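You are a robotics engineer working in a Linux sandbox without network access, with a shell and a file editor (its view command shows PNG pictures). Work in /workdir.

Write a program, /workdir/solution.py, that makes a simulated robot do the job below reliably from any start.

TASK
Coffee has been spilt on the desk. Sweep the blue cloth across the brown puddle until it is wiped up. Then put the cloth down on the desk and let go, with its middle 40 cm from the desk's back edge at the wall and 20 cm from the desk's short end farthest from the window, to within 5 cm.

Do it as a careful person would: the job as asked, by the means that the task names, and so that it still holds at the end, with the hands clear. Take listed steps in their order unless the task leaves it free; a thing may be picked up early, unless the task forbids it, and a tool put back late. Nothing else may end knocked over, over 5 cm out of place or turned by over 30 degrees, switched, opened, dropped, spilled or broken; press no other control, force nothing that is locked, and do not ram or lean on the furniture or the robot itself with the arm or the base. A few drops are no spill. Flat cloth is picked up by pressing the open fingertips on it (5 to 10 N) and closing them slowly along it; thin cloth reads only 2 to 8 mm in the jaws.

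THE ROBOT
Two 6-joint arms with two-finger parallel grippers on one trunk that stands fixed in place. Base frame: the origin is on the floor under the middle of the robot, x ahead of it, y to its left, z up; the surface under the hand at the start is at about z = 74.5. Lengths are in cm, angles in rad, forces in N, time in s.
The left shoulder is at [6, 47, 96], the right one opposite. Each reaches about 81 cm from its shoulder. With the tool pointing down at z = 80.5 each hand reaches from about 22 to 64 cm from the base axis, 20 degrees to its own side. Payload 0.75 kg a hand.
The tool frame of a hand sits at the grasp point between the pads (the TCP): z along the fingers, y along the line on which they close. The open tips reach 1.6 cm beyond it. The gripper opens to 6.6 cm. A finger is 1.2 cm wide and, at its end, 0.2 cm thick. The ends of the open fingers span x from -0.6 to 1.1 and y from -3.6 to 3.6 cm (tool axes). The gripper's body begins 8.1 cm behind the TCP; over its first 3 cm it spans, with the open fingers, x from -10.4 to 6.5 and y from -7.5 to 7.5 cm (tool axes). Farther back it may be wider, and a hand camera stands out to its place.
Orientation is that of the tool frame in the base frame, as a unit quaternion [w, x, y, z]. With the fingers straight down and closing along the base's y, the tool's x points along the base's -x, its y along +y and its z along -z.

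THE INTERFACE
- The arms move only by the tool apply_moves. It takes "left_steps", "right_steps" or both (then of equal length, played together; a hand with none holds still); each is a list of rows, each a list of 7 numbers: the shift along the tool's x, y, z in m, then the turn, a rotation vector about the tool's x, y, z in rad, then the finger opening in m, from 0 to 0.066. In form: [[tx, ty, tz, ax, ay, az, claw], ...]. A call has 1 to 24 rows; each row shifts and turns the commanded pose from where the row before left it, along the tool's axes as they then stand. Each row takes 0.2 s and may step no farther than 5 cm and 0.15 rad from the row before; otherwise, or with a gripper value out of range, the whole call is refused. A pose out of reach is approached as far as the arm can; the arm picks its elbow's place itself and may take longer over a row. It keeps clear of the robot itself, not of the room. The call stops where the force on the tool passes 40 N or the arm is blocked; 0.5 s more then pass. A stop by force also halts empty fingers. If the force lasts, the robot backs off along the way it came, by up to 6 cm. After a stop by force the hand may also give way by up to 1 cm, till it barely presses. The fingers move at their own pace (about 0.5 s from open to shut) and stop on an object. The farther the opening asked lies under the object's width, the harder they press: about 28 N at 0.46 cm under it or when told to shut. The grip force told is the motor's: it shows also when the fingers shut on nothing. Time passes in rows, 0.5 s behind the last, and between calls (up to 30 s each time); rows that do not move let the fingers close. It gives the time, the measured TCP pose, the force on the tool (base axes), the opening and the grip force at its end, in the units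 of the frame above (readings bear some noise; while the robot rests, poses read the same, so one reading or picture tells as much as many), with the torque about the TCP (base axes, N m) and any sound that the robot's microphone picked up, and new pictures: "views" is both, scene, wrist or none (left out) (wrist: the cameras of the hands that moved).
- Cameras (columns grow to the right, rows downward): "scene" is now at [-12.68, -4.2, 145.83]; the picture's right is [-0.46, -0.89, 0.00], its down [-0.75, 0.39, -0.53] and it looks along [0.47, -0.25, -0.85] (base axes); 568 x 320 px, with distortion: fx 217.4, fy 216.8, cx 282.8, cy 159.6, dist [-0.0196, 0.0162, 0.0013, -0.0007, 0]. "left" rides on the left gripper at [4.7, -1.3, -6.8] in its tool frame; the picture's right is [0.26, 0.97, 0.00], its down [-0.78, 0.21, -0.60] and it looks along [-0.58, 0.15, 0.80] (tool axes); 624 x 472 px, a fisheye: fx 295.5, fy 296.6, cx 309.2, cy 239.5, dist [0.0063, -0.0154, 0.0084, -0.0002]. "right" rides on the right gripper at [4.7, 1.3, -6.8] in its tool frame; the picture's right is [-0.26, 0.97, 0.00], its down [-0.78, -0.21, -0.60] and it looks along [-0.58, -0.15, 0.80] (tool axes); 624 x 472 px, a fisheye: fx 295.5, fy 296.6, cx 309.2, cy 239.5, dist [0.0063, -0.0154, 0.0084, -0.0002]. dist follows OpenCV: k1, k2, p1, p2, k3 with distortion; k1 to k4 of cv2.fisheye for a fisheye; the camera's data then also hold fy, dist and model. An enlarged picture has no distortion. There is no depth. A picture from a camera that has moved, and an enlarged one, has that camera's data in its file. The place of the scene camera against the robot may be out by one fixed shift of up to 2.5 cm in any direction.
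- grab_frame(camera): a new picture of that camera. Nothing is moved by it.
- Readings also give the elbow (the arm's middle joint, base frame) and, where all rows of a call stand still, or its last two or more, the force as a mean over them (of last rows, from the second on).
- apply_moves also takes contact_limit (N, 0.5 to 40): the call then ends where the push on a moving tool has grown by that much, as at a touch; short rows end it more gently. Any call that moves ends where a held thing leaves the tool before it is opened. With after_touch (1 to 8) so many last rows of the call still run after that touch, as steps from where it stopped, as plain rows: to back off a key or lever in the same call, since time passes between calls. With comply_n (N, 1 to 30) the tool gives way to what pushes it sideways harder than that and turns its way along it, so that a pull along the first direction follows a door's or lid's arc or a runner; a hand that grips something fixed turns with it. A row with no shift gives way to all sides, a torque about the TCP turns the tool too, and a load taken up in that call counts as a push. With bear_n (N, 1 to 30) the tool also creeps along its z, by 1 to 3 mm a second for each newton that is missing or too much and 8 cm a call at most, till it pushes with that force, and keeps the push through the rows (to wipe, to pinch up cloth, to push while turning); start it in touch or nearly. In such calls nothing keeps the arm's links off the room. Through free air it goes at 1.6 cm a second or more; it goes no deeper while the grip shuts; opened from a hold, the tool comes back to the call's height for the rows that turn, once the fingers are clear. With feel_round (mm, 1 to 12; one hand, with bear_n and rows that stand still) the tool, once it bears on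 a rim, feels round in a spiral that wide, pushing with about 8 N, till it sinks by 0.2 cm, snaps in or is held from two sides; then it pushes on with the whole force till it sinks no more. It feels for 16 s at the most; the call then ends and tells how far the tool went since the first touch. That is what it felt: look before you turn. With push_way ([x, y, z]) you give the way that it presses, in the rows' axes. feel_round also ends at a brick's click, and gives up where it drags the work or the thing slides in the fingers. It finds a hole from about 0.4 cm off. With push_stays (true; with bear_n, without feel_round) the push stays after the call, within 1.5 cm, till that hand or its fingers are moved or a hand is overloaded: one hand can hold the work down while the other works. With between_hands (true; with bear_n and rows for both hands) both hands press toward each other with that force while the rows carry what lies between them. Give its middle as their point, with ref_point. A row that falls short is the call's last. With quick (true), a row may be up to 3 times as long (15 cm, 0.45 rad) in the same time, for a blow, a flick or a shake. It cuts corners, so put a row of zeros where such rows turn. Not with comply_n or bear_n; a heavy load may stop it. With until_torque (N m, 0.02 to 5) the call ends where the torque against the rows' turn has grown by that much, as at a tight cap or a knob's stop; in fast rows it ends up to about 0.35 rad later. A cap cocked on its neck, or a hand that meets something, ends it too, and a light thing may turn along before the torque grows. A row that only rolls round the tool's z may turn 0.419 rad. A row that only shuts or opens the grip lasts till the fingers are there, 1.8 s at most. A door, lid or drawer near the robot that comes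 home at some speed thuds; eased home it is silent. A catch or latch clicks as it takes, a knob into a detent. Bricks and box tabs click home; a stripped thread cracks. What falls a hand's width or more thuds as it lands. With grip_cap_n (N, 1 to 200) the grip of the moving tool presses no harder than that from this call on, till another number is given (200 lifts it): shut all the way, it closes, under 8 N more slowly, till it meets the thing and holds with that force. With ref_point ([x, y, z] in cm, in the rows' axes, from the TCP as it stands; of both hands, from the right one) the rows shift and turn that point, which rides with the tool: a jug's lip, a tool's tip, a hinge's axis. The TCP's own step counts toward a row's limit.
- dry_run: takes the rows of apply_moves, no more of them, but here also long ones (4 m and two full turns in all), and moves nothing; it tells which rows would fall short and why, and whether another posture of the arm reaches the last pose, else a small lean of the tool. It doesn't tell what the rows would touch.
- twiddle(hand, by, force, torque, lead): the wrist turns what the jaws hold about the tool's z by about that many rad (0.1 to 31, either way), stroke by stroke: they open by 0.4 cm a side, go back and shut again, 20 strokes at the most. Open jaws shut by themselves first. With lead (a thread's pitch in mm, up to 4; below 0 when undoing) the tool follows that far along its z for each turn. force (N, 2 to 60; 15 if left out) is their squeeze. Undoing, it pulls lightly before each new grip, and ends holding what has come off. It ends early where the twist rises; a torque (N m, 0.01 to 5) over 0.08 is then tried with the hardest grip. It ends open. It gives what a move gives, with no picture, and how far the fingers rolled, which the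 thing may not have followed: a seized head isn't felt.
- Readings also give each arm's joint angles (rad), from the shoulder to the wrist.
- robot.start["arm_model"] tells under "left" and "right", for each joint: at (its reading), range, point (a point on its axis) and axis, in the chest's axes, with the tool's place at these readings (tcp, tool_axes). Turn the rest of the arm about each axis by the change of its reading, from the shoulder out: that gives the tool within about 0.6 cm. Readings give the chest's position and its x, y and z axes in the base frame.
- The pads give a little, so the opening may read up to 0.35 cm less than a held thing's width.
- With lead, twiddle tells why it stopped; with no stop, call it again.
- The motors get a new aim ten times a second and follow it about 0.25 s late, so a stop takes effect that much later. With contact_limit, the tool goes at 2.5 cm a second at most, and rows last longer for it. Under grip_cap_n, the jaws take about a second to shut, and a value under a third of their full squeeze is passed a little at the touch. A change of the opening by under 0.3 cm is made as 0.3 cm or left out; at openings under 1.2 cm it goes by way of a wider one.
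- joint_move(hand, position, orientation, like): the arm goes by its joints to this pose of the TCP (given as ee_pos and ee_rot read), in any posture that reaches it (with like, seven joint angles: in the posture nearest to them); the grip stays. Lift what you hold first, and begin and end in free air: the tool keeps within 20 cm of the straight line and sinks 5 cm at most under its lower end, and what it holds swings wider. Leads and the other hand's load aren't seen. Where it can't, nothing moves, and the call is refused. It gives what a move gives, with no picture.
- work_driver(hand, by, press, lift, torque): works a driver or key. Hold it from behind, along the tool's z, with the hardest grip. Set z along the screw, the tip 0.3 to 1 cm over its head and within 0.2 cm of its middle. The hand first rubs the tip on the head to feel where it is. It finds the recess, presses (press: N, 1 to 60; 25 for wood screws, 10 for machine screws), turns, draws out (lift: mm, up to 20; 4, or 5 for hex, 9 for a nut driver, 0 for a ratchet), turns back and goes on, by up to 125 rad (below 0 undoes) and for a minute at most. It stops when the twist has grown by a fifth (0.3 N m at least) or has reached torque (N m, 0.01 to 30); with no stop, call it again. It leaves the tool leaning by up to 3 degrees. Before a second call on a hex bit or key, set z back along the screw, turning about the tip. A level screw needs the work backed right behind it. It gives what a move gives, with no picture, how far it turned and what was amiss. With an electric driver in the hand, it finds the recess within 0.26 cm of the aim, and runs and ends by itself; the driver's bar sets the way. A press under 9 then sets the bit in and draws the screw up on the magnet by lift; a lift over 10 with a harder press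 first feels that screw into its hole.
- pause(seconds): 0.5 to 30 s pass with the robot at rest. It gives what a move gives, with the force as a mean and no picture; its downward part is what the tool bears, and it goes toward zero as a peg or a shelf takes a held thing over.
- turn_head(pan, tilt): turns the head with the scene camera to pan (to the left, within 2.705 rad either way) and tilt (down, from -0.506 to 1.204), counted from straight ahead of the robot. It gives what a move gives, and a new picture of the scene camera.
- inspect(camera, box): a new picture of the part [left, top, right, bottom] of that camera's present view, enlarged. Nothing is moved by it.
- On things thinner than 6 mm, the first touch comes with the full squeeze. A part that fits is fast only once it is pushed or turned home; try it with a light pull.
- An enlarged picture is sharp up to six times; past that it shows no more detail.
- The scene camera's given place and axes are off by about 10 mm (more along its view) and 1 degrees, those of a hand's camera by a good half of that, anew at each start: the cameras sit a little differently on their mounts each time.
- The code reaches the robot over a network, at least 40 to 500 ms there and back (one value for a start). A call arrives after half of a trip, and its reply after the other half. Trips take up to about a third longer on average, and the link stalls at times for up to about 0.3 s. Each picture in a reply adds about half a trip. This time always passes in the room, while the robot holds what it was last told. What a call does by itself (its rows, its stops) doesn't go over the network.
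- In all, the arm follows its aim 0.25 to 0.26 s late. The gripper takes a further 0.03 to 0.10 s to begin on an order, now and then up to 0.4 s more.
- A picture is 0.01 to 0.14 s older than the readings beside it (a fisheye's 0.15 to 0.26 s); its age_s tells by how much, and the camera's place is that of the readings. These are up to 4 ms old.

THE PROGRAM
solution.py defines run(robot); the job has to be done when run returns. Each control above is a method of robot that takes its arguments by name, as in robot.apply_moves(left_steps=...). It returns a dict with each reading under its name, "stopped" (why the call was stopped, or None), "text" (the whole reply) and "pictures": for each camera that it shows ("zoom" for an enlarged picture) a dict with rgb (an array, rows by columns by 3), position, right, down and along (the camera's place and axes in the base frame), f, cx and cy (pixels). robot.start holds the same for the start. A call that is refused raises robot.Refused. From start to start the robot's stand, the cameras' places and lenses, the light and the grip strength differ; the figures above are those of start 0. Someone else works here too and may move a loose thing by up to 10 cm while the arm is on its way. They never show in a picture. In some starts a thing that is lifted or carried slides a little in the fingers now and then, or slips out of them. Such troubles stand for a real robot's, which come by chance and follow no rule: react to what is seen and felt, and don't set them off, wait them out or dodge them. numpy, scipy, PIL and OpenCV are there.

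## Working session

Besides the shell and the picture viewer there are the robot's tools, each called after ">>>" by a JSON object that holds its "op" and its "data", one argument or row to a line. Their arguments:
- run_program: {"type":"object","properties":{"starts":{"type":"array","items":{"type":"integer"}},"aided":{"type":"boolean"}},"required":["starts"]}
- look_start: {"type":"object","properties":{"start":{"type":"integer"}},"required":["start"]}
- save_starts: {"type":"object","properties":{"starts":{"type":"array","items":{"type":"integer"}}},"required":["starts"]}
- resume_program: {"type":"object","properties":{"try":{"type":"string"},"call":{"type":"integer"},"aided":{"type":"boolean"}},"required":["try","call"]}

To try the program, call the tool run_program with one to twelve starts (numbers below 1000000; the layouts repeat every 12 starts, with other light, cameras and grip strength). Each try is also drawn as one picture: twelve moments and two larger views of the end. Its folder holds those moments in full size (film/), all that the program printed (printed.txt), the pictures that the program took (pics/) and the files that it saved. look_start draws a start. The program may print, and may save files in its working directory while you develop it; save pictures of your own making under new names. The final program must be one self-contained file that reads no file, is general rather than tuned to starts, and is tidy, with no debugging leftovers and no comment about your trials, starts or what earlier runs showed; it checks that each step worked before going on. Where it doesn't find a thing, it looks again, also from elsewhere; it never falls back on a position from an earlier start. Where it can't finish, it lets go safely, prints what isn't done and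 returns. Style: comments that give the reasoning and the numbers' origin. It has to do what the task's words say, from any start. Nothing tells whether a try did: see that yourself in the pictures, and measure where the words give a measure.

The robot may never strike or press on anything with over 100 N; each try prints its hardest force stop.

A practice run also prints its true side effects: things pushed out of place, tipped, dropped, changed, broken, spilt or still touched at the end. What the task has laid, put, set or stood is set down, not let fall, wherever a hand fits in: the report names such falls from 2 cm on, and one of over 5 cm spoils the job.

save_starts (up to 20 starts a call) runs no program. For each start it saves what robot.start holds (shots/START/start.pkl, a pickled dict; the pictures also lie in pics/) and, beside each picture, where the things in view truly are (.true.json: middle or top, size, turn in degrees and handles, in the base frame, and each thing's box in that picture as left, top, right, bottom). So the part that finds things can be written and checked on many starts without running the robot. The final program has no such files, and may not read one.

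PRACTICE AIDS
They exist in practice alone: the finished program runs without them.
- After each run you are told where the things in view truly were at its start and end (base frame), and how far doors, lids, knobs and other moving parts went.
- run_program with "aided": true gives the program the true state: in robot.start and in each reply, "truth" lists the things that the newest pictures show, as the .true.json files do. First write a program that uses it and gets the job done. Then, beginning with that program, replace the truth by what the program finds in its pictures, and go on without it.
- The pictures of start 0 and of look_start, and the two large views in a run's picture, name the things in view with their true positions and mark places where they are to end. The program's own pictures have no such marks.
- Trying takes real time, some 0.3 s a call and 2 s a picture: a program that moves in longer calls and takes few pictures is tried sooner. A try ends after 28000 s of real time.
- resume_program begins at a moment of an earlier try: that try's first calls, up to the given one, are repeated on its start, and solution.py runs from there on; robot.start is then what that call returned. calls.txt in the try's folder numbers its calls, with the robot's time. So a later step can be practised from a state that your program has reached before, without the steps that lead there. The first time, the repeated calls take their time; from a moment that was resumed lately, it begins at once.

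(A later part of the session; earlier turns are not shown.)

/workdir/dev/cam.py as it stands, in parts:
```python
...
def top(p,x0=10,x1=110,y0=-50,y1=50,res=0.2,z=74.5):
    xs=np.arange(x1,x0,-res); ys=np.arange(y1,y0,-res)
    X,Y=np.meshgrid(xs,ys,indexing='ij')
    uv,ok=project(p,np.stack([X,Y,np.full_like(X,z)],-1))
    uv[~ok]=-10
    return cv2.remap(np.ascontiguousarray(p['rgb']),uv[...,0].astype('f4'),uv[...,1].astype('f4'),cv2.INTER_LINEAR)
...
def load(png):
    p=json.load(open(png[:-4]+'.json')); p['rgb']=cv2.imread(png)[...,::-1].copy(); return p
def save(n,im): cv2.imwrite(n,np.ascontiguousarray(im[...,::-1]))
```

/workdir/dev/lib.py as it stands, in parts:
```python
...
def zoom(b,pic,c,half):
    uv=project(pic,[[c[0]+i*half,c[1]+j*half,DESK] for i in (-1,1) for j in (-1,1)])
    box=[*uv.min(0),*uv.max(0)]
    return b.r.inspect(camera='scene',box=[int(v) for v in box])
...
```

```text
truly, at the start (base frame, cm): cleaning cloth middle [35.3, 4.8, 74.6], its own corners [[23.4, 12.9, 74.6], [26.9, -6.5, 74.6], [46.5, -3.0, 74.6], [43.0, 16.4, 74.6]], 100% lying open; desk end top [55.0, -13.5, 74.5], turned -90.0 degrees; pliers middle [44.7, -36.7, 75.3], turned -28.0 degrees; lid middle [32.5, -49.0, 85.3], turned -80.0 degrees; alcohol bottle middle [32.5, -49.0, 80.1], turned -80.0 degrees; paint brush middle [22.0, -41.0, 75.3], turned -82.0 degrees; open valve carton middle [64.4, -41.4, 81.0], turned -79.0 degrees; torch middle [72.0, -27.0, 76.7], turned -69.0 degrees; open valve carton middle [62.4, -49.1, 81.0], turned -104.0 degrees; steel parts dish middle [46.0, -56.0, 76.6], turned -90.0 degrees; parts bin middle [81.0, 11.0, 80.7], turned -86.0 degrees; glass beaker middle [28.0, -59.5, 80.0], turned -90.0 degrees; flat screwdriver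 middle [80.0, -10.0, 76.0], turned 0.0 degrees; old capacitor middle [60.4, -56.0, 75.4], turned -95.0 degrees
truly, at the end (base frame, cm): cleaning cloth middle [35.3, 4.8, 74.6], its own corners [[23.4, 12.9, 74.6], [26.9, -6.5, 74.6], [46.5, -3.0, 74.6], [43.0, 16.4, 74.6]], 100% lying open; desk end top [55.0, -13.5, 74.5], turned -90.0 degrees; lid middle [32.5, -49.0, 85.3], turned -80.0 degrees; alcohol bottle middle [32.5, -49.0, 80.1], turned -80.0 degrees; paint brush middle [22.0, -41.0, 75.3], turned -82.0 degrees; glass beaker middle [28.0, -59.5, 80.0], turned -90.0 degrees; pliers middle [44.7, -36.7, 75.3], turned -28.0 degrees; spare power valve middle [23.0, -68.0, 81.7], turned -90.0 degrees; steel parts dish middle [46.0, -56.0, 76.6], turned -90.0 degrees; valve tester switch middle [36.4, -70.0, 82.3], turned to -12.0 degrees (shut -12.0, open 12.0); spare rectifier valve middle [23.0, -74.0, 81.5], turned -90.0 degrees; open valve carton middle [62.4, -49.1, 81.0], turned -104.0 degrees; open valve carton middle [64.4, -41.4, 81.0], turned -79.0 degrees; valve type knob middle [36.1, -78.0, 82.9], turned to -0.0 degrees (shut -50.0, open 100.0); old capacitor middle [60.4, -56.0, 75.4], turned -95.0 degrees
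truly, parts that move: valve tester switch turns from -12 (shut) to 12 (open) degrees: -12 at the start, -12 to -12 on the way, -12 at the end; valve type knob turns from -50 (shut) to 100 (open) degrees: -0 at the start, -0 to -0 on the way, -0 at the end
    truth {'name': 'cleaning cloth', 'centre': [35.3, 4.8, 74.6], 'corners': [[46.5, -3.0, 74.6], [43.0, 16.4, 74.6], [23.4, 12.9, 74.6], [26.9, -6.5, 74.6]], 'top_z': 74.7, 'own_corners': [[23.4, 12.9, 74.6], [26.9, -6.5, 74.6], [46.5, -3.0, 74.6], [43.0, 16.4, 74.6]], 'lies_open': 1.0}
    truth {'name': 'cleaning cloth', 'centre': [35.3, 4.8, 74.6], 'corners': [[46.5, -3.0, 74.6], [43.0, 16.4, 74.6], [23.4, 12.9, 74.6], [26.9, -6.5, 74.6]], 'top_z': 74.7, 'own_corners': [[23.4, 12.9, 74.6], [26.9, -6.5, 74.6], [46.5, -3.0, 74.6], [43.0, 16.4, 74.6]], 'lies_open': 1.0}
[ 55.93  91.71 305.83 319.  ] 1.39 times; it has an f, cx and cy of its own
    truth {'name': 'cleaning cloth', 'centre': [35.3, 4.8, 74.6], 'corners': [[46.5, -3.0, 74.6], [43.0, 16.4, 74.6], [23.4, 12.9, 74.6], [26.9, -6.5, 74.6]], 'top_z': 74.7, 'own_corners': [[23.4, 12.9, 74.6], [26.9, -6.5, 74.6], [46.5, -3.0, 74.6], [43.0, 16.4, 74.6]], 'lies_open': 1.0}
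[229.11  86.18 460.08 302.47] 1.46 times; it has an f, cx and cy of its own
    truth {'name': 'cleaning cloth', 'centre': [35.3, 4.8, 74.6], 'corners': [[46.5, -3.0, 74.6], [43.0, 16.4, 74.6], [23.4, 12.9, 74.6], [26.9, -6.5, 74.6]], 'top_z': 74.7, 'own_corners': [[23.4, 12.9, 74.6], [26.9, -6.5, 74.6], [46.5, -3.0, 74.6], [43.0, 16.4, 74.6]], 'lies_open': 1.0}
[156.84  91.04 387.3  235.37] 2.20 times; it has an f, cx and cy of its own
[go ->[38.  10.  89.6]] t=10.6 p=[37.83, 10.59, 89.84] z=[ 0.01  0.01 -1.  ] y=[0.75 0.66 0.01] F=[-11.4, 13.7, -1.7] w=6.59 g=0.0 stop=None
    truth {'name': 'cleaning cloth', 'centre': [35.3, 4.8, 74.6], 'corners': [[46.5, -3.0, 74.6], [43.0, 16.4, 74.6], [23.4, 12.9, 74.6], [26.9, -6.5, 74.6]], 'top_z': 74.7, 'own_corners': [[23.4, 12.9, 74.6], [26.9, -6.5, 74.6], [46.5, -3.0, 74.6], [43.0, 16.4, 74.6]], 'lies_open': 1.0}

start 4: the program ran to its end; ended at 12 s after 9 calls; force stops 0; side effects: none; picture: runs/006_start4/film.png
truly, at the start (base frame, cm): cleaning cloth middle [40.3, 14.8, 74.6], its own corners [[28.4, 22.9, 74.6], [31.9, 3.5, 74.6], [51.5, 7.0, 74.6], [48.0, 26.4, 74.6]], 100% lying open; desk end top [60.0, -3.5, 74.5], turned -90.0 degrees; lid middle [37.5, -39.0, 85.3], turned -80.0 degrees; pliers middle [49.7, -26.7, 75.3], turned -28.0 degrees; paint brush middle [27.0, -31.0, 75.3], turned -82.0 degrees; alcohol bottle middle [37.5, -39.0, 80.1], turned -80.0 degrees
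truly, at the end (base frame, cm): cleaning cloth middle [40.3, 14.8, 74.6], its own corners [[28.4, 22.9, 74.6], [31.9, 3.5, 74.6], [51.5, 7.0, 74.6], [48.0, 26.4, 74.6]], 100% lying open; desk end top [60.0, -3.5, 74.5], turned -90.0 degrees; lid middle [37.5, -39.0, 85.3], turned -80.0 degrees; alcohol bottle middle [37.5, -39.0, 80.1], turned -80.0 degrees; glass beaker middle [33.0, -49.5, 80.0], turned -90.0 degrees; spare power valve middle [28.0, -58.0, 81.7], turned -90.0 degrees; valve tester switch middle [41.4, -60.0, 82.3], turned to -12.0 degrees (shut -12.0, open 12.0); paint brush middle [27.0, -31.0, 75.3], turned -82.0 degrees; spare rectifier valve middle [28.0, -64.0, 81.5], turned -90.0 degrees; valve type knob middle [41.1, -68.0, 82.9], turned to -0.0 degrees (shut -50.0, open 100.0); steel parts dish middle [51.0, -46.0, 76.6], turned -90.0 degrees; pliers middle [49.7, -26.7, 75.3], turned -28.0 degrees; valve rack middle [26.5, -70.0, 75.6], turned -90.0 degrees; spare preamp valve middle [28.5, -75.5, 79.8], turned -90.0 degrees; glass fuse middle [23.7, -74.0, 77.9], turned -90.0 degrees; valve tester middle [47.0, -70.5, 78.2], turned -90.0 degrees
truly, parts that move: valve tester switch turns from -12 (shut) to 12 (open) degrees: -12 at the start, -12 to -12 on the way, -12 at the end; valve type knob turns from -50 (shut) to 100 (open) degrees: -0 at the start, -0 to -0 on the way, -0 at the end
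    truth {'name': 'cleaning cloth', 'centre': [40.3, 14.8, 74.6], 'corners': [[51.5, 7.0, 74.6], [48.0, 26.4, 74.6], [28.4, 22.9, 74.6], [31.9, 3.5, 74.6]], 'top_z': 74.7, 'own_corners': [[28.4, 22.9, 74.6], [31.9, 3.5, 74.6], [51.5, 7.0, 74.6], [48.0, 26.4, 74.6]], 'lies_open': 1.0}
    truth {'name': 'cleaning cloth', 'centre': [40.3, 14.8, 74.6], 'corners': [[51.5, 7.0, 74.6], [48.0, 26.4, 74.6], [28.4, 22.9, 74.6], [31.9, 3.5, 74.6]], 'top_z': 74.7, 'own_corners': [[28.4, 22.9, 74.6], [31.9, 3.5, 74.6], [51.5, 7.0, 74.6], [48.0, 26.4, 74.6]], 'lies_open': 1.0}
[ 10.09  78.21 310.39 319.  ] 1.31 times; it has an f, cx and cy of its own
    truth {'name': 'cleaning cloth', 'centre': [40.3, 14.8, 74.6], 'corners': [[51.5, 7.0, 74.6], [48.0, 26.4, 74.6], [28.4, 22.9, 74.6], [31.9, 3.5, 74.6]], 'top_z': 74.7, 'own_corners': [[28.4, 22.9, 74.6], [31.9, 3.5, 74.6], [51.5, 7.0, 74.6], [48.0, 26.4, 74.6]], 'lies_open': 1.0}
[218.37  71.52 495.87 319.  ] 1.28 times; it has an f, cx and cy of its own
    truth {'name': 'cleaning cloth', 'centre': [40.3, 14.8, 74.6], 'corners': [[51.5, 7.0, 74.6], [48.0, 26.4, 74.6], [28.4, 22.9, 74.6], [31.9, 3.5, 74.6]], 'top_z': 74.7, 'own_corners': [[28.4, 22.9, 74.6], [31.9, 3.5, 74.6], [51.5, 7.0, 74.6], [48.0, 26.4, 74.6]], 'lies_open': 1.0}
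[131.91  77.4  408.73 250.63] 1.83 times; it has an f, cx and cy of its own
[go ->[38.  10.  89.6]] t=12.0 p=[38.17, 10.13, 89.87] z=[ 0.01  0.   -1.  ] y=[0.75 0.66 0.01] F=[-12.7, 14.0, -2.2] w=6.6 g=0.1 stop=None
    truth {'name': 'cleaning cloth', 'centre': [40.3, 14.8, 74.6], 'corners': [[51.5, 7.0, 74.6], [48.0, 26.4, 74.6], [28.4, 22.9, 74.6], [31.9, 3.5, 74.6]], 'top_z': 74.7, 'own_corners': [[28.4, 22.9, 74.6], [31.9, 3.5, 74.6], [51.5, 7.0, 74.6], [48.0, 26.4, 74.6]], 'lies_open': 1.0}

start 5: the program ran to its end; ended at 12 s after 9 calls; force stops 0; side effects: none; picture: runs/006_start5/film.png
truly, at the start (base frame, cm): cleaning cloth middle [40.3, 9.8, 74.6], its own corners [[28.4, 17.9, 74.6], [31.9, -1.5, 74.6], [51.5, 2.0, 74.6], [48.0, 21.4, 74.6]], 100% lying open; desk end top [60.0, -8.5, 74.5], turned -90.0 degrees; pliers middle [49.7, -31.7, 75.3], turned -28.0 degrees; lid middle [37.5, -44.0, 85.3], turned -80.0 degrees; paint brush middle [27.0, -36.0, 75.3], turned -82.0 degrees; alcohol bottle middle [37.5, -44.0, 80.1], turned -80.0 degrees; open valve carton middle [69.4, -36.4, 81.0], turned -79.0 degrees; steel parts dish middle [51.0, -51.0, 76.6], turned -90.0 degrees; glass beaker middle [33.0, -54.5, 80.0], turned -90.0 degrees; open valve carton middle [67.4, -44.1, 81.0], turned -104.0 degrees; torch middle [77.0, -22.0, 76.7], turned -69.0 degrees
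truly, at the end (base frame, cm): cleaning cloth middle [40.3, 9.8, 74.6], its own corners [[28.4, 17.9, 74.6], [31.9, -1.5, 74.6], [51.5, 2.0, 74.6], [48.0, 21.4, 74.6]], 100% lying open; desk end top [60.0, -8.5, 74.5], turned -90.0 degrees; lid middle [37.5, -44.0, 85.3], turned -80.0 degrees; alcohol bottle middle [37.5, -44.0, 80.1], turned -80.0 degrees; glass beaker middle [33.0, -54.5, 80.0], turned -90.0 degrees; paint brush middle [27.0, -36.0, 75.3], turned -82.0 degrees; spare power valve middle [28.0, -63.0, 81.7], turned -90.0 degrees; valve tester switch middle [41.4, -65.0, 82.3], turned to -12.0 degrees (shut -12.0, open 12.0); spare rectifier valve middle [28.0, -69.0, 81.5], turned -90.0 degrees; pliers middle [49.7, -31.7, 75.3], turned -28.0 degrees; steel parts dish middle [51.0, -51.0, 76.6], turned -90.0 degrees; valve type knob middle [41.1, -73.0, 82.9], turned to -0.0 degrees (shut -50.0, open 100.0); valve rack middle [26.5, -75.0, 75.6], turned -90.0 degrees
truly, parts that move: valve tester switch turns from -12 (shut) to 12 (open) degrees: -12 at the start, -12 to -12 on the way, -12 at the end; valve type knob turns from -50 (shut) to 100 (open) degrees: -0 at the start, -0 to -0 on the way, -0 at the end
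    truth {'name': 'cleaning cloth', 'centre': [40.3, 9.8, 74.6], 'corners': [[51.5, 2.0, 74.6], [48.0, 21.4, 74.6], [28.4, 17.9, 74.6], [31.9, -1.5, 74.6]], 'top_z': 74.7, 'own_corners': [[28.4, 17.9, 74.6], [31.9, -1.5, 74.6], [51.5, 2.0, 74.6], [48.0, 21.4, 74.6]], 'lies_open': 1.0}
    truth {'name': 'cleaning cloth', 'centre': [40.3, 9.8, 74.6], 'corners': [[51.5, 2.0, 74.6], [48.0, 21.4, 74.6], [28.4, 17.9, 74.6], [31.9, -1.5, 74.6]], 'top_z': 74.7, 'own_corners': [[28.4, 17.9, 74.6], [31.9, -1.5, 74.6], [51.5, 2.0, 74.6], [48.0, 21.4, 74.6]], 'lies_open': 1.0}
[ 55.49  91.12 306.26 319.  ] 1.39 times; it has an f, cx and cy of its own
    truth {'name': 'cleaning cloth', 'centre': [40.3, 9.8, 74.6], 'corners': [[51.5, 2.0, 74.6], [48.0, 21.4, 74.6], [28.4, 17.9, 74.6], [31.9, -1.5, 74.6]], 'top_z': 74.7, 'own_corners': [[28.4, 17.9, 74.6], [31.9, -1.5, 74.6], [51.5, 2.0, 74.6], [48.0, 21.4, 74.6]], 'lies_open': 1.0}
[229.17  85.67 461.08 303.34] 1.45 times; it has an f, cx and cy of its own
    truth {'name': 'cleaning cloth', 'centre': [40.3, 9.8, 74.6], 'corners': [[51.5, 2.0, 74.6], [48.0, 21.4, 74.6], [28.4, 17.9, 74.6], [31.9, -1.5, 74.6]], 'top_z': 74.7, 'own_corners': [[28.4, 17.9, 74.6], [31.9, -1.5, 74.6], [51.5, 2.0, 74.6], [48.0, 21.4, 74.6]], 'lies_open': 1.0}
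[156.88  90.5  388.24 235.53] 2.18 times; it has an f, cx and cy of its own
[go ->[38.  10.  89.6]] t=11.7 p=[38.07, 10.71, 90.43] z=[ 0.02  0.   -1.  ] y=[0.75 0.66 0.02] F=[-11.4, 12.9, -2.1] w=6.6 g=0.1 stop=None
    truth {'name': 'cleaning cloth', 'centre': [40.3, 9.8, 74.6], 'corners': [[51.5, 2.0, 74.6], [48.0, 21.4, 74.6], [28.4, 17.9, 74.6], [31.9, -1.5, 74.6]], 'top_z': 74.7, 'own_corners': [[28.4, 17.9, 74.6], [31.9, -1.5, 74.6], [51.5, 2.0, 74.6], [48.0, 21.4, 74.6]], 'lies_open': 1.0}

start 6: the program ran to its end; ended at 12 s after 9 calls; force stops 0; side effects: none; picture: runs/006_start6/film.png
truly, at the start (base frame, cm): cleaning cloth middle [35.3, 4.8, 74.6], its own corners [[23.4, 12.9, 74.6], [26.9, -6.5, 74.6], [46.5, -3.0, 74.6], [43.0, 16.4, 74.6]], 100% lying open; desk end top [55.0, -13.5, 74.5], turned -90.0 degrees; pliers middle [44.7, -36.7, 75.3], turned -28.0 degrees; lid middle [32.5, -49.0, 85.3], turned -80.0 degrees; alcohol bottle middle [32.5, -49.0, 80.1], turned -80.0 degrees; paint brush middle [22.0, -41.0, 75.3], turned -82.0 degrees; open valve carton middle [64.4, -41.4, 81.0], turned -79.0 degrees; parts bin middle [81.0, 11.0, 80.7], turned -86.0 degrees; torch middle [72.0, -27.0, 76.7], turned -69.0 degrees; open valve carton middle [62.4, -49.1, 81.0], turned -104.0 degrees
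truly, at the end (base frame, cm): cleaning cloth middle [35.3, 4.8, 74.6], its own corners [[23.4, 12.9, 74.6], [26.9, -6.5, 74.6], [46.5, -3.0, 74.6], [43.0, 16.4, 74.6]], 100% lying open; desk end top [55.0, -13.5, 74.5], turned -90.0 degrees; lid middle [32.5, -49.0, 85.3], turned -80.0 degrees; alcohol bottle middle [32.5, -49.0, 80.1], turned -80.0 degrees; paint brush middle [22.0, -41.0, 75.3], turned -82.0 degrees; glass beaker middle [28.0, -59.5, 80.0], turned -90.0 degrees; pliers middle [44.7, -36.7, 75.3], turned -28.0 degrees; spare power valve middle [23.0, -68.0, 81.7], turned -90.0 degrees; steel parts dish middle [46.0, -56.0, 76.6], turned -90.0 degrees; valve tester switch middle [36.4, -70.0, 82.3], turned to -12.0 degrees (shut -12.0, open 12.0); spare rectifier valve middle [23.0, -74.0, 81.5], turned -90.0 degrees; open valve carton middle [62.4, -49.1, 81.0], turned -104.0 degrees; valve type knob middle [36.1, -78.0, 82.9], turned to -0.0 degrees (shut -50.0, open 100.0); open valve carton middle [64.4, -41.4, 81.0], turned -79.0 degrees; old capacitor middle [60.3, -56.0, 75.4], turned -95.0 degrees; parts bin middle [81.0, 11.0, 80.7], turned -86.0 degrees
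truly, parts that move: valve tester switch turns from -12 (shut) to 12 (open) degrees: -12 at the start, -12 to -12 on the way, -12 at the end; valve type knob turns from -50 (shut) to 100 (open) degrees: -0 at the start, -0 to -0 on the way, -0 at the end
    truth {'name': 'cleaning cloth', 'centre': [35.3, 4.8, 74.6], 'corners': [[46.5, -3.0, 74.6], [43.0, 16.4, 74.6], [23.4, 12.9, 74.6], [26.9, -6.5, 74.6]], 'top_z': 74.7, 'own_corners': [[23.4, 12.9, 74.6], [26.9, -6.5, 74.6], [46.5, -3.0, 74.6], [43.0, 16.4, 74.6]], 'lies_open': 1.0}
    truth {'name': 'cleaning cloth', 'centre': [35.3, 4.8, 74.6], 'corners': [[46.5, -3.0, 74.6], [43.0, 16.4, 74.6], [23.4, 12.9, 74.6], [26.9, -6.5, 74.6]], 'top_z': 74.7, 'own_corners': [[23.4, 12.9, 74.6], [26.9, -6.5, 74.6], [46.5, -3.0, 74.6], [43.0, 16.4, 74.6]], 'lies_open': 1.0}
[ 81.22  99.49 303.55 319.  ] 1.44 times; it has an f, cx and cy of its own
    truth {'name': 'cleaning cloth', 'centre': [35.3, 4.8, 74.6], 'corners': [[46.5, -3.0, 74.6], [43.0, 16.4, 74.6], [23.4, 12.9, 74.6], [26.9, -6.5, 74.6]], 'top_z': 74.7, 'own_corners': [[23.4, 12.9, 74.6], [26.9, -6.5, 74.6], [46.5, -3.0, 74.6], [43.0, 16.4, 74.6]], 'lies_open': 1.0}
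[235.41  94.65 440.92 287.59] 1.64 times; it has an f, cx and cy of its own
    truth {'name': 'cleaning cloth', 'centre': [35.3, 4.8, 74.6], 'corners': [[46.5, -3.0, 74.6], [43.0, 16.4, 74.6], [23.4, 12.9, 74.6], [26.9, -6.5, 74.6]], 'top_z': 74.7, 'own_corners': [[23.4, 12.9, 74.6], [26.9, -6.5, 74.6], [46.5, -3.0, 74.6], [43.0, 16.4, 74.6]], 'lies_open': 1.0}
[171.2   98.95 376.18 227.31] 2.45 times; it has an f, cx and cy of its own
[go ->[38.  10.  89.6]] t=12.1 p=[38.09, 10.44, 90.05] z=[ 0.01  0.   -1.  ] y=[0.75 0.66 0.01] F=[-10.2, 13.1, -1.4] w=6.6 g=0.0 stop=None
    truth {'name': 'cleaning cloth', 'centre': [35.3, 4.8, 74.6], 'corners': [[46.5, -3.0, 74.6], [43.0, 16.4, 74.6], [23.4, 12.9, 74.6], [26.9, -6.5, 74.6]], 'top_z': 74.7, 'own_corners': [[23.4, 12.9, 74.6], [26.9, -6.5, 74.6], [46.5, -3.0, 74.6], [43.0, 16.4, 74.6]], 'lies_open': 1.0}

start 7: the program ran to its end; ended at 13 s after 9 calls; force stops 0; side effects: none; picture: runs/006_start7/film.png
truly, at the start (base frame, cm): cleaning cloth middle [40.3, 14.8, 74.6], its own corners [[28.4, 22.9, 74.6], [32.0, 3.5, 74.6], [51.5, 7.0, 74.6], [48.0, 26.4, 74.6]], 100% lying open; desk end top [60.0, -3.5, 74.5], turned -90.0 degrees; pliers middle [49.7, -26.7, 75.3], turned -28.0 degrees; lid middle [37.5, -39.0, 85.3], turned -80.0 degrees; paint brush middle [27.0, -31.0, 75.3], turned -82.0 degrees; alcohol bottle middle [37.5, -39.0, 80.1], turned -80.0 degrees; open valve carton middle [69.4, -31.4, 81.0], turned -79.0 degrees; torch middle [77.0, -17.0, 76.7], turned -69.0 degrees; steel parts dish middle [51.0, -46.0, 76.6], turned -90.0 degrees; open valve carton middle [67.4, -39.1, 81.0], turned -104.0 degrees; glass beaker middle [33.0, -49.5, 80.0], turned -90.0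 degrees
truly, at the end (base frame, cm): cleaning cloth middle [40.3, 14.8, 74.6], its own corners [[28.4, 22.9, 74.6], [32.0, 3.5, 74.6], [51.5, 7.0, 74.6], [48.0, 26.4, 74.6]], 100% lying open; desk end top [60.0, -3.5, 74.5], turned -90.0 degrees; lid middle [37.5, -39.0, 85.3], turned -80.0 degrees; alcohol bottle middle [37.5, -39.0, 80.1], turned -80.0 degrees; glass beaker middle [33.0, -49.5, 80.0], turned -90.0 degrees; spare power valve middle [28.0, -58.0, 81.7], turned -90.0 degrees; paint brush middle [27.0, -31.0, 75.3], turned -82.0 degrees; spare rectifier valve middle [28.0, -64.0, 81.5], turned -90.0 degrees; valve type knob middle [41.1, -68.0, 82.9], turned to -0.0 degrees (shut -50.0, open 100.0); steel parts dish middle [51.0, -46.0, 76.6], turned -90.0 degrees; pliers middle [49.7, -26.7, 75.3], turned -28.0 degrees; valve rack middle [26.5, -70.0, 75.6], turned -90.0 degrees; spare preamp valve middle [28.5, -75.5, 79.8], turned -90.0 degrees; glass fuse middle [23.7, -74.0, 77.9], turned -90.0 degrees; valve tester middle [47.0, -70.5, 78.2], turned -90.0 degrees
truly, parts that move: valve tester switch turns from -12 (shut) to 12 (open) degrees: -12 at the start, -12 to -12 on the way, -12 at the end; valve type knob turns from -50 (shut) to 100 (open) degrees: -0 at the start, -0 to -0 on the way, -0 at the end
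    truth {'name': 'cleaning cloth', 'centre': [40.3, 14.8, 74.6], 'corners': [[51.5, 7.0, 74.6], [48.0, 26.4, 74.6], [28.4, 22.9, 74.6], [32.0, 3.5, 74.6]], 'top_z': 74.7, 'own_corners': [[28.4, 22.9, 74.6], [32.0, 3.5, 74.6], [51.5, 7.0, 74.6], [48.0, 26.4, 74.6]], 'lies_open': 1.0}
    truth {'name': 'cleaning cloth', 'centre': [40.3, 14.8, 74.6], 'corners': [[51.5, 7.0, 74.6], [48.0, 26.4, 74.6], [28.4, 22.9, 74.6], [32.0, 3.5, 74.6]], 'top_z': 74.7, 'own_corners': [[28.4, 22.9, 74.6], [32.0, 3.5, 74.6], [51.5, 7.0, 74.6], [48.0, 26.4, 74.6]], 'lies_open': 1.0}
[ 81.75  99.48 303.21 319.  ] 1.44 times; it has an f, cx and cy of its own
    truth {'name': 'cleaning cloth', 'centre': [40.3, 14.8, 74.6], 'corners': [[51.5, 7.0, 74.6], [48.0, 26.4, 74.6], [28.4, 22.9, 74.6], [32.0, 3.5, 74.6]], 'top_z': 74.7, 'own_corners': [[28.4, 22.9, 74.6], [32.0, 3.5, 74.6], [51.5, 7.0, 74.6], [48.0, 26.4, 74.6]], 'lies_open': 1.0}
[235.22  94.57 439.89 286.37] 1.65 times; it has an f, cx and cy of its own
    truth {'name': 'cleaning cloth', 'centre': [40.3, 14.8, 74.6], 'corners': [[51.5, 7.0, 74.6], [48.0, 26.4, 74.6], [28.4, 22.9, 74.6], [32.0, 3.5, 74.6]], 'top_z': 74.7, 'own_corners': [[28.4, 22.9, 74.6], [32.0, 3.5, 74.6], [51.5, 7.0, 74.6], [48.0, 26.4, 74.6]], 'lies_open': 1.0}
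[171.69  98.87 375.85 226.83] 2.47 times; it has an f, cx and cy of its own
[go ->[38.  10.  89.6]] t=13.0 p=[37.9, 10.36, 89.96] z=[ 0.01  0.01 -1.  ] y=[0.75 0.66 0.01] F=[-12.2, 14.6, -2.1] w=6.61 g=0.1 stop=None
    truth {'name': 'cleaning cloth', 'centre': [40.3, 14.8, 74.6], 'corners': [[51.5, 7.0, 74.6], [48.0, 26.4, 74.6], [28.4, 22.9, 74.6], [32.0, 3.5, 74.6]], 'top_z': 74.7, 'own_corners': [[28.4, 22.9, 74.6], [32.0, 3.5, 74.6], [51.5, 7.0, 74.6], [48.0, 26.4, 74.6]], 'lies_open': 1.0}

start 8: the program ran to its end; ended at 11 s after 9 calls; force stops 0; side effects: none; picture: runs/006_start8/film.png
truly, at the start (base frame, cm): cleaning cloth middle [40.3, 9.8, 74.6], its own corners [[28.4, 17.9, 74.6], [31.9, -1.5, 74.6], [51.5, 2.0, 74.6], [48.0, 21.4, 74.6]], 100% lying open; desk end top [60.0, -8.5, 74.5], turned -90.0 degrees; lid middle [37.5, -44.0, 85.3], turned -80.0 degrees; pliers middle [49.7, -31.7, 75.3], turned -28.0 degrees; paint brush middle [27.0, -36.0, 75.3], turned -82.0 degrees; alcohol bottle middle [37.5, -44.0, 80.1], turned -80.0 degrees
truly, at the end (base frame, cm): cleaning cloth middle [40.3, 9.8, 74.6], its own corners [[28.4, 17.9, 74.6], [31.9, -1.5, 74.6], [51.5, 2.0, 74.6], [48.0, 21.4, 74.6]], 100% lying open; desk end top [60.0, -8.5, 74.5], turned -90.0 degrees; lid middle [37.5, -44.0, 85.3], turned -80.0 degrees; alcohol bottle middle [37.5, -44.0, 80.1], turned -80.0 degrees; glass beaker middle [33.0, -54.5, 80.0], turned -90.0 degrees; paint brush middle [27.0, -36.0, 75.3], turned -82.0 degrees; spare power valve middle [28.0, -63.0, 81.7], turned -90.0 degrees; valve tester switch middle [41.4, -65.0, 82.3], turned to -12.0 degrees (shut -12.0, open 12.0); spare rectifier valve middle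 [28.0, -69.0, 81.5], turned -90.0 degrees; pliers middle [49.7, -31.7, 75.3], turned -28.0 degrees; steel parts dish middle [51.0, -51.0, 76.6], turned -90.0 degrees; valve type knob middle [41.1, -73.0, 82.9], turned to -0.0 degrees (shut -50.0, open 100.0); valve rack middle [26.5, -75.0, 75.6], turned -90.0 degrees
truly, parts that move: valve tester switch turns from -12 (shut) to 12 (open) degrees: -12 at the start, -12 to -12 on the way, -12 at the end; valve type knob turns from -50 (shut) to 100 (open) degrees: -0 at the start, -0 to -0 on the way, -0 at the end
    truth {'name': 'cleaning cloth', 'centre': [40.3, 9.8, 74.6], 'corners': [[51.5, 2.0, 74.6], [48.0, 21.4, 74.6], [28.4, 17.9, 74.6], [31.9, -1.5, 74.6]], 'top_z': 74.7, 'own_corners': [[28.4, 17.9, 74.6], [31.9, -1.5, 74.6], [51.5, 2.0, 74.6], [48.0, 21.4, 74.6]], 'lies_open': 1.0}
    truth {'name': 'cleaning cloth', 'centre': [40.3, 9.8, 74.6], 'corners': [[51.5, 2.0, 74.6], [48.0, 21.4, 74.6], [28.4, 17.9, 74.6], [31.9, -1.5, 74.6]], 'top_z': 74.7, 'own_corners': [[28.4, 17.9, 74.6], [31.9, -1.5, 74.6], [51.5, 2.0, 74.6], [48.0, 21.4, 74.6]], 'lies_open': 1.0}
[ 59.41  93.17 305.91 319.  ] 1.40 times; it has an f, cx and cy of its own
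    truth {'name': 'cleaning cloth', 'centre': [40.3, 9.8, 74.6], 'corners': [[51.5, 2.0, 74.6], [48.0, 21.4, 74.6], [28.4, 17.9, 74.6], [31.9, -1.5, 74.6]], 'top_z': 74.7, 'own_corners': [[28.4, 17.9, 74.6], [31.9, -1.5, 74.6], [51.5, 2.0, 74.6], [48.0, 21.4, 74.6]], 'lies_open': 1.0}
[230.12  87.83 457.95 301.48] 1.48 times; it has an f, cx and cy of its own
    truth {'name': 'cleaning cloth', 'centre': [40.3, 9.8, 74.6], 'corners': [[51.5, 2.0, 74.6], [48.0, 21.4, 74.6], [28.4, 17.9, 74.6], [31.9, -1.5, 74.6]], 'top_z': 74.7, 'own_corners': [[28.4, 17.9, 74.6], [31.9, -1.5, 74.6], [51.5, 2.0, 74.6], [48.0, 21.4, 74.6]], 'lies_open': 1.0}
[159.13  92.57 386.3  234.88] 2.23 times; it has an f, cx and cy of its own
[go ->[38.  10.  89.6]] t=10.6 p=[37.86, 10.32, 89.74] z=[ 0.01  0.   -1.  ] y=[0.75 0.66 0.01] F=[-12.7, 15.2, -1.9] w=6.59 g=0.0 stop=None
    truth {'name': 'cleaning cloth', 'centre': [40.3, 9.8, 74.6], 'corners': [[51.5, 2.0, 74.6], [48.0, 21.4, 74.6], [28.4, 17.9, 74.6], [31.9, -1.5, 74.6]], 'top_z': 74.7, 'own_corners': [[28.4, 17.9, 74.6], [31.9, -1.5, 74.6], [51.5, 2.0, 74.6], [48.0, 21.4, 74.6]], 'lies_open': 1.0}

start 9: the program ran to its end; ended at 16 s after 9 calls; force stops 0; side effects: none; picture: runs/006_start9/film.png
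truly, at the start (base frame, cm): cleaning cloth middle [35.3, 4.8, 74.6], its own corners [[23.4, 12.9, 74.6], [26.9, -6.5, 74.6], [46.5, -3.0, 74.6], [43.0, 16.4, 74.6]], 100% lying open; desk end top [55.0, -13.5, 74.5], turned -90.0 degrees; pliers middle [44.7, -36.7, 75.3], turned -28.0 degrees; lid middle [32.5, -49.0, 85.3], turned -80.0 degrees; paint brush middle [22.0, -41.0, 75.3], turned -82.0 degrees; alcohol bottle middle [32.5, -49.0, 80.1], turned -80.0 degrees; open valve carton middle [64.4, -41.4, 81.0], turned -79.0 degrees; torch middle [72.0, -27.0, 76.7], turned -69.0 degrees; flat screwdriver middle [80.0, -10.0, 76.0], turned 0.0 degrees; open valve carton middle [62.4, -49.1, 81.0], turned -104.0 degrees; steel parts dish middle [46.0, -56.0, 76.6], turned -90.0 degrees
truly, at the end (base frame, cm): cleaning cloth middle [35.3, 4.8, 74.6], its own corners [[23.4, 12.9, 74.6], [26.9, -6.5, 74.6], [46.5, -3.0, 74.6], [43.0, 16.4, 74.6]], 100% lying open; desk end top [55.0, -13.5, 74.5], turned -90.0 degrees; lid middle [32.5, -49.0, 85.3], turned -80.0 degrees; alcohol bottle middle [32.5, -49.0, 80.1], turned -80.0 degrees; paint brush middle [22.0, -41.0, 75.3], turned -82.0 degrees; glass beaker middle [28.0, -59.5, 80.0], turned -90.0 degrees; pliers middle [44.7, -36.7, 75.3], turned -28.0 degrees; spare power valve middle [23.0, -68.0, 81.7], turned -90.0 degrees; steel parts dish middle [46.0, -56.0, 76.6], turned -90.0 degrees; valve tester switch middle [36.4, -70.0, 82.3], turned to -12.0 degrees (shut -12.0, open 12.0); spare rectifier valve middle [23.0, -74.0, 81.5], turned -90.0 degrees; open valve carton middle [62.4, -49.1, 81.0], turned -104.0 degrees; valve type knob middle [36.1, -78.0, 82.9], turned to -0.0 degrees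 (shut -50.0, open 100.0); open valve carton middle [64.4, -41.4, 81.0], turned -79.0 degrees; old capacitor middle [60.4, -56.0, 75.4], turned -95.0 degrees
truly, parts that move: valve tester switch turns from -12 (shut) to 12 (open) degrees: -12 at the start, -12 to -12 on the way, -12 at the end; valve type knob turns from -50 (shut) to 100 (open) degrees: -0 at the start, -0 to -0 on the way, -0 at the end
    truth {'name': 'cleaning cloth', 'centre': [35.3, 4.8, 74.6], 'corners': [[46.5, -3.0, 74.6], [43.0, 16.4, 74.6], [23.4, 12.9, 74.6], [26.9, -6.5, 74.6]], 'top_z': 74.7, 'own_corners': [[23.4, 12.9, 74.6], [26.9, -6.5, 74.6], [46.5, -3.0, 74.6], [43.0, 16.4, 74.6]], 'lies_open': 1.0}
    truth {'name': 'cleaning cloth', 'centre': [35.3, 4.8, 74.6], 'corners': [[46.5, -3.0, 74.6], [43.0, 16.4, 74.6], [23.4, 12.9, 74.6], [26.9, -6.5, 74.6]], 'top_z': 74.7, 'own_corners': [[23.4, 12.9, 74.6], [26.9, -6.5, 74.6], [46.5, -3.0, 74.6], [43.0, 16.4, 74.6]], 'lies_open': 1.0}
[ 36.78  86.33 308.14 319.  ] 1.36 times; it has an f, cx and cy of its own
    truth {'name': 'cleaning cloth', 'centre': [35.3, 4.8, 74.6], 'corners': [[46.5, -3.0, 74.6], [43.0, 16.4, 74.6], [23.4, 12.9, 74.6], [26.9, -6.5, 74.6]], 'top_z': 74.7, 'own_corners': [[23.4, 12.9, 74.6], [26.9, -6.5, 74.6], [46.5, -3.0, 74.6], [43.0, 16.4, 74.6]], 'lies_open': 1.0}
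[224.98  80.43 475.84 315.9 ] 1.35 times; it has an f, cx and cy of its own
    truth {'name': 'cleaning cloth', 'centre': [35.3, 4.8, 74.6], 'corners': [[46.5, -3.0, 74.6], [43.0, 16.4, 74.6], [23.4, 12.9, 74.6], [26.9, -6.5, 74.6]], 'top_z': 74.7, 'own_corners': [[23.4, 12.9, 74.6], [26.9, -6.5, 74.6], [46.5, -3.0, 74.6], [43.0, 16.4, 74.6]], 'lies_open': 1.0}
[146.4   85.73 396.52 242.18] 2.02 times; it has an f, cx and cy of its own
[go ->[38.  10.  89.6]] t=15.4 p=[37.93, 10.39, 89.95] z=[ 0.01  0.   -1.  ] y=[0.75 0.66 0.01] F=[-13.1, 16.1, -2.5] w=6.59 g=0.0 stop=None
    truth {'name': 'cleaning cloth', 'centre': [35.3, 4.8, 74.6], 'corners': [[46.5, -3.0, 74.6], [43.0, 16.4, 74.6], [23.4, 12.9, 74.6], [26.9, -6.5, 74.6]], 'top_z': 74.7, 'own_corners': [[23.4, 12.9, 74.6], [26.9, -6.5, 74.6], [46.5, -3.0, 74.6], [43.0, 16.4, 74.6]], 'lies_open': 1.0}

start 10: the program ran to its end; ended at 12 s after 9 calls; force stops 0; side effects: none; picture: runs/006_start10/film.png
truly, at the start (base frame, cm): cleaning cloth middle [40.3, 14.8, 74.6], its own corners [[28.4, 22.9, 74.6], [32.0, 3.5, 74.6], [51.5, 7.0, 74.6], [48.0, 26.4, 74.6]], 100% lying open; desk end top [60.0, -3.5, 74.5], turned -90.0 degrees; pliers middle [49.7, -26.7, 75.3], turned -28.0 degrees; lid middle [37.5, -39.0, 85.3], turned -80.0 degrees; paint brush middle [27.0, -31.0, 75.3], turned -82.0 degrees; alcohol bottle middle [37.5, -39.0, 80.1], turned -80.0 degrees; open valve carton middle [69.4, -31.4, 81.0], turned -79.0 degrees; steel parts dish middle [51.0, -46.0, 76.6], turned -90.0 degrees; glass beaker middle [33.0, -49.5, 80.0], turned -90.0 degrees; open valve carton middle [67.4, -39.1, 81.0], turned -104.0 degrees; torch middle [77.0, -17.0, 76.7], turned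 -69.0 degrees
truly, at the end (base frame, cm): cleaning cloth middle [40.3, 14.8, 74.6], its own corners [[28.4, 22.9, 74.6], [32.0, 3.5, 74.6], [51.5, 7.0, 74.6], [48.0, 26.4, 74.6]], 100% lying open; desk end top [60.0, -3.5, 74.5], turned -90.0 degrees; lid middle [37.5, -39.0, 85.3], turned -80.0 degrees; alcohol bottle middle [37.5, -39.0, 80.1], turned -80.0 degrees; glass beaker middle [33.0, -49.5, 80.0], turned -90.0 degrees; spare power valve middle [28.0, -58.0, 81.7], turned -90.0 degrees; valve tester switch middle [41.4, -60.0, 82.3], turned to -12.0 degrees (shut -12.0, open 12.0); paint brush middle [27.0, -31.0, 75.3], turned -82.0 degrees; spare rectifier valve middle [28.0, -64.0, 81.5], turned -90.0 degrees; valve type knob middle [41.1, -68.0, 82.9], turned to -0.0 degrees (shut -50.0, open 100.0); steel parts dish middle [51.0, -46.0, 76.6], turned -90.0 degrees; pliers middle [49.7, -26.7, 75.3], turned -28.0 degrees; valve rack middle [26.5, -70.0, 75.6], turned -90.0 degrees; spare preamp valve middle [28.5, -75.5, 79.8], turned -90.0 degrees; glass fuse middle [23.7, -74.0, 77.9], turned -90.0 degrees; valve tester middle [47.0, -70.5, 78.2], turned -90.0 degrees
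truly, parts that move: valve tester switch turns from -12 (shut) to 12 (open) degrees: -12 at the start, -12 to -12 on the way, -12 at the end; valve type knob turns from -50 (shut) to 100 (open) degrees: -0 at the start, -0 to -0 on the way, -0 at the end
    truth {'name': 'cleaning cloth', 'centre': [40.3, 14.8, 74.6], 'corners': [[51.5, 7.0, 74.6], [48.0, 26.4, 74.6], [28.4, 22.9, 74.6], [32.0, 3.5, 74.6]], 'top_z': 74.7, 'own_corners': [[28.4, 22.9, 74.6], [32.0, 3.5, 74.6], [51.5, 7.0, 74.6], [48.0, 26.4, 74.6]], 'lies_open': 1.0}
    truth {'name': 'cleaning cloth', 'centre': [40.3, 14.8, 74.6], 'corners': [[51.5, 7.0, 74.6], [48.0, 26.4, 74.6], [28.4, 22.9, 74.6], [32.0, 3.5, 74.6]], 'top_z': 74.7, 'own_corners': [[28.4, 22.9, 74.6], [32.0, 3.5, 74.6], [51.5, 7.0, 74.6], [48.0, 26.4, 74.6]], 'lies_open': 1.0}
[ 52.22  90.33 306.24 319.  ] 1.38 times; it has an f, cx and cy of its own
    truth {'name': 'cleaning cloth', 'centre': [40.3, 14.8, 74.6], 'corners': [[51.5, 7.0, 74.6], [48.0, 26.4, 74.6], [28.4, 22.9, 74.6], [32.0, 3.5, 74.6]], 'top_z': 74.7, 'own_corners': [[28.4, 22.9, 74.6], [32.0, 3.5, 74.6], [51.5, 7.0, 74.6], [48.0, 26.4, 74.6]], 'lies_open': 1.0}
[228.39  84.69 463.19 304.86] 1.44 times; it has an f, cx and cy of its own
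    truth {'name': 'cleaning cloth', 'centre': [40.3, 14.8, 74.6], 'corners': [[51.5, 7.0, 74.6], [48.0, 26.4, 74.6], [28.4, 22.9, 74.6], [32.0, 3.5, 74.6]], 'top_z': 74.7, 'own_corners': [[28.4, 22.9, 74.6], [32.0, 3.5, 74.6], [51.5, 7.0, 74.6], [48.0, 26.4, 74.6]], 'lies_open': 1.0}
[155.29  89.6  389.55 236.39] 2.15 times; it has an f, cx and cy of its own
[go ->[38.  10.  89.6]] t=11.7 p=[37.98, 10.68, 89.98] z=[ 0.01  0.   -1.  ] y=[0.75 0.66 0.01] F=[-9.4, 13.4, -2.5] w=6.59 g=0.1 stop=None
    truth {'name': 'cleaning cloth', 'centre': [40.3, 14.8, 74.6], 'corners': [[51.5, 7.0, 74.6], [48.0, 26.4, 74.6], [28.4, 22.9, 74.6], [32.0, 3.5, 74.6]], 'top_z': 74.7, 'own_corners': [[28.4, 22.9, 74.6], [32.0, 3.5, 74.6], [51.5, 7.0, 74.6], [48.0, 26.4, 74.6]], 'lies_open': 1.0}

start 11: the program ran to its end; ended at 14 s after 9 calls; force stops 0; side effects: none; picture: runs/006_start11/film.png
truly, at the start (base frame, cm): cleaning cloth middle [40.3, 9.8, 74.6], its own corners [[28.4, 17.9, 74.6], [31.9, -1.5, 74.6], [51.5, 2.0, 74.6], [48.0, 21.4, 74.6]], 100% lying open; desk end top [60.0, -8.5, 74.5], turned -90.0 degrees; lid middle [37.5, -44.0, 85.3], turned -80.0 degrees; paint brush middle [27.0, -36.0, 75.3], turned -82.0 degrees; pliers middle [49.7, -31.7, 75.3], turned -28.0 degrees; alcohol bottle middle [37.5, -44.0, 80.1], turned -80.0 degrees
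truly, at the end (base frame, cm): cleaning cloth middle [40.3, 9.8, 74.6], its own corners [[28.4, 17.9, 74.6], [31.9, -1.5, 74.6], [51.5, 2.0, 74.6], [48.0, 21.4, 74.6]], 100% lying open; desk end top [60.0, -8.5, 74.5], turned -90.0 degrees; lid middle [37.5, -44.0, 85.3], turned -80.0 degrees; alcohol bottle middle [37.5, -44.0, 80.1], turned -80.0 degrees; glass beaker middle [33.0, -54.5, 80.0], turned -90.0 degrees; paint brush middle [27.0, -36.0, 75.3], turned -82.0 degrees; spare power valve middle [28.0, -63.0, 81.7], turned -90.0 degrees; valve tester switch middle [41.4, -65.0, 82.3], turned to -12.0 degrees (shut -12.0, open 12.0); spare rectifier valve middle [28.0, -69.0, 81.5], turned -90.0 degrees; pliers middle [49.7, -31.7, 75.3], turned -28.0 degrees; steel parts dish middle [51.0, -51.0, 76.6], turned -90.0 degrees; valve type knob middle [41.1, -73.0, 82.9], turned to -0.0 degrees (shut -50.0, open 100.0); valve rack middle [26.5, -75.0, 75.6], turned -90.0 degrees
truly, parts that move: valve tester switch turns from -12 (shut) to 12 (open) degrees: -12 at the start, -12 to -12 on the way, -12 at the end; valve type knob turns from -50 (shut) to 100 (open) degrees: -0 at the start, -0 to -0 on the way, -0 at the end
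    truth {'name': 'cleaning cloth', 'centre': [40.3, 9.8, 74.6], 'corners': [[51.5, 2.0, 74.6], [48.0, 21.4, 74.6], [28.4, 17.9, 74.6], [31.9, -1.5, 74.6]], 'top_z': 74.7, 'own_corners': [[28.4, 17.9, 74.6], [31.9, -1.5, 74.6], [51.5, 2.0, 74.6], [48.0, 21.4, 74.6]], 'lies_open': 1.0}
    truth {'name': 'cleaning cloth', 'centre': [40.3, 9.8, 74.6], 'corners': [[51.5, 2.0, 74.6], [48.0, 21.4, 74.6], [28.4, 17.9, 74.6], [31.9, -1.5, 74.6]], 'top_z': 74.7, 'own_corners': [[28.4, 17.9, 74.6], [31.9, -1.5, 74.6], [51.5, 2.0, 74.6], [48.0, 21.4, 74.6]], 'lies_open': 1.0}
[ 10.5   78.34 310.73 319.  ] 1.32 times; it has an f, cx and cy of its own
    truth {'name': 'cleaning cloth', 'centre': [40.3, 9.8, 74.6], 'corners': [[51.5, 2.0, 74.6], [48.0, 21.4, 74.6], [28.4, 17.9, 74.6], [31.9, -1.5, 74.6]], 'top_z': 74.7, 'own_corners': [[28.4, 17.9, 74.6], [31.9, -1.5, 74.6], [51.5, 2.0, 74.6], [48.0, 21.4, 74.6]], 'lies_open': 1.0}
[218.17  71.72 495.61 319.  ] 1.28 times; it has an f, cx and cy of its own
    truth {'name': 'cleaning cloth', 'centre': [40.3, 9.8, 74.6], 'corners': [[51.5, 2.0, 74.6], [48.0, 21.4, 74.6], [28.4, 17.9, 74.6], [31.9, -1.5, 74.6]], 'top_z': 74.7, 'own_corners': [[28.4, 17.9, 74.6], [31.9, -1.5, 74.6], [51.5, 2.0, 74.6], [48.0, 21.4, 74.6]], 'lies_open': 1.0}
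[131.9   77.63 408.66 250.74] 1.83 times; it has an f, cx and cy of its own
[go ->[38.  10.  89.6]] t=13.4 p=[37.9, 10.23, 90.07] z=[ 0.01 -0.   -1.  ] y=[0.75 0.66 0.01] F=[-10.5, 13.1, -0.6] w=6.59 g=0.0 stop=None
    truth {'name': 'cleaning cloth', 'centre': [40.3, 9.8, 74.6], 'corners': [[51.5, 2.0, 74.6], [48.0, 21.4, 74.6], [28.4, 17.9, 74.6], [31.9, -1.5, 74.6]], 'top_z': 74.7, 'own_corners': [[28.4, 17.9, 74.6], [31.9, -1.5, 74.6], [51.5, 2.0, 74.6], [48.0, 21.4, 74.6]], 'lies_open': 1.0}
```

```bash
cd /workdir/dev; ls ../runs/006_start0/pics | grep png | tr '\n' ' '; python3 -c "
from cam import *
import glob
rows=[]
for s in (0,2,4):
    fs=sorted(glob.glob(f'../runs/006_start{s}/pics/*zoom.png'))
    rows.append(np.hstack([top(load(f),x0=12,x1=112,y0=-50,y1=50,res=0.22) for f in fs[:3]]))
save('top.png',np.vstack(rows))
"
```

```text
000_left.png 000_right.png 000_scene.png 002_scene.png 003_zoom.png 004_scene.png 005_zoom.png 006_scene.png 007_zoom.png 008_zoom.png 009_left.png 009_scene.png 
```

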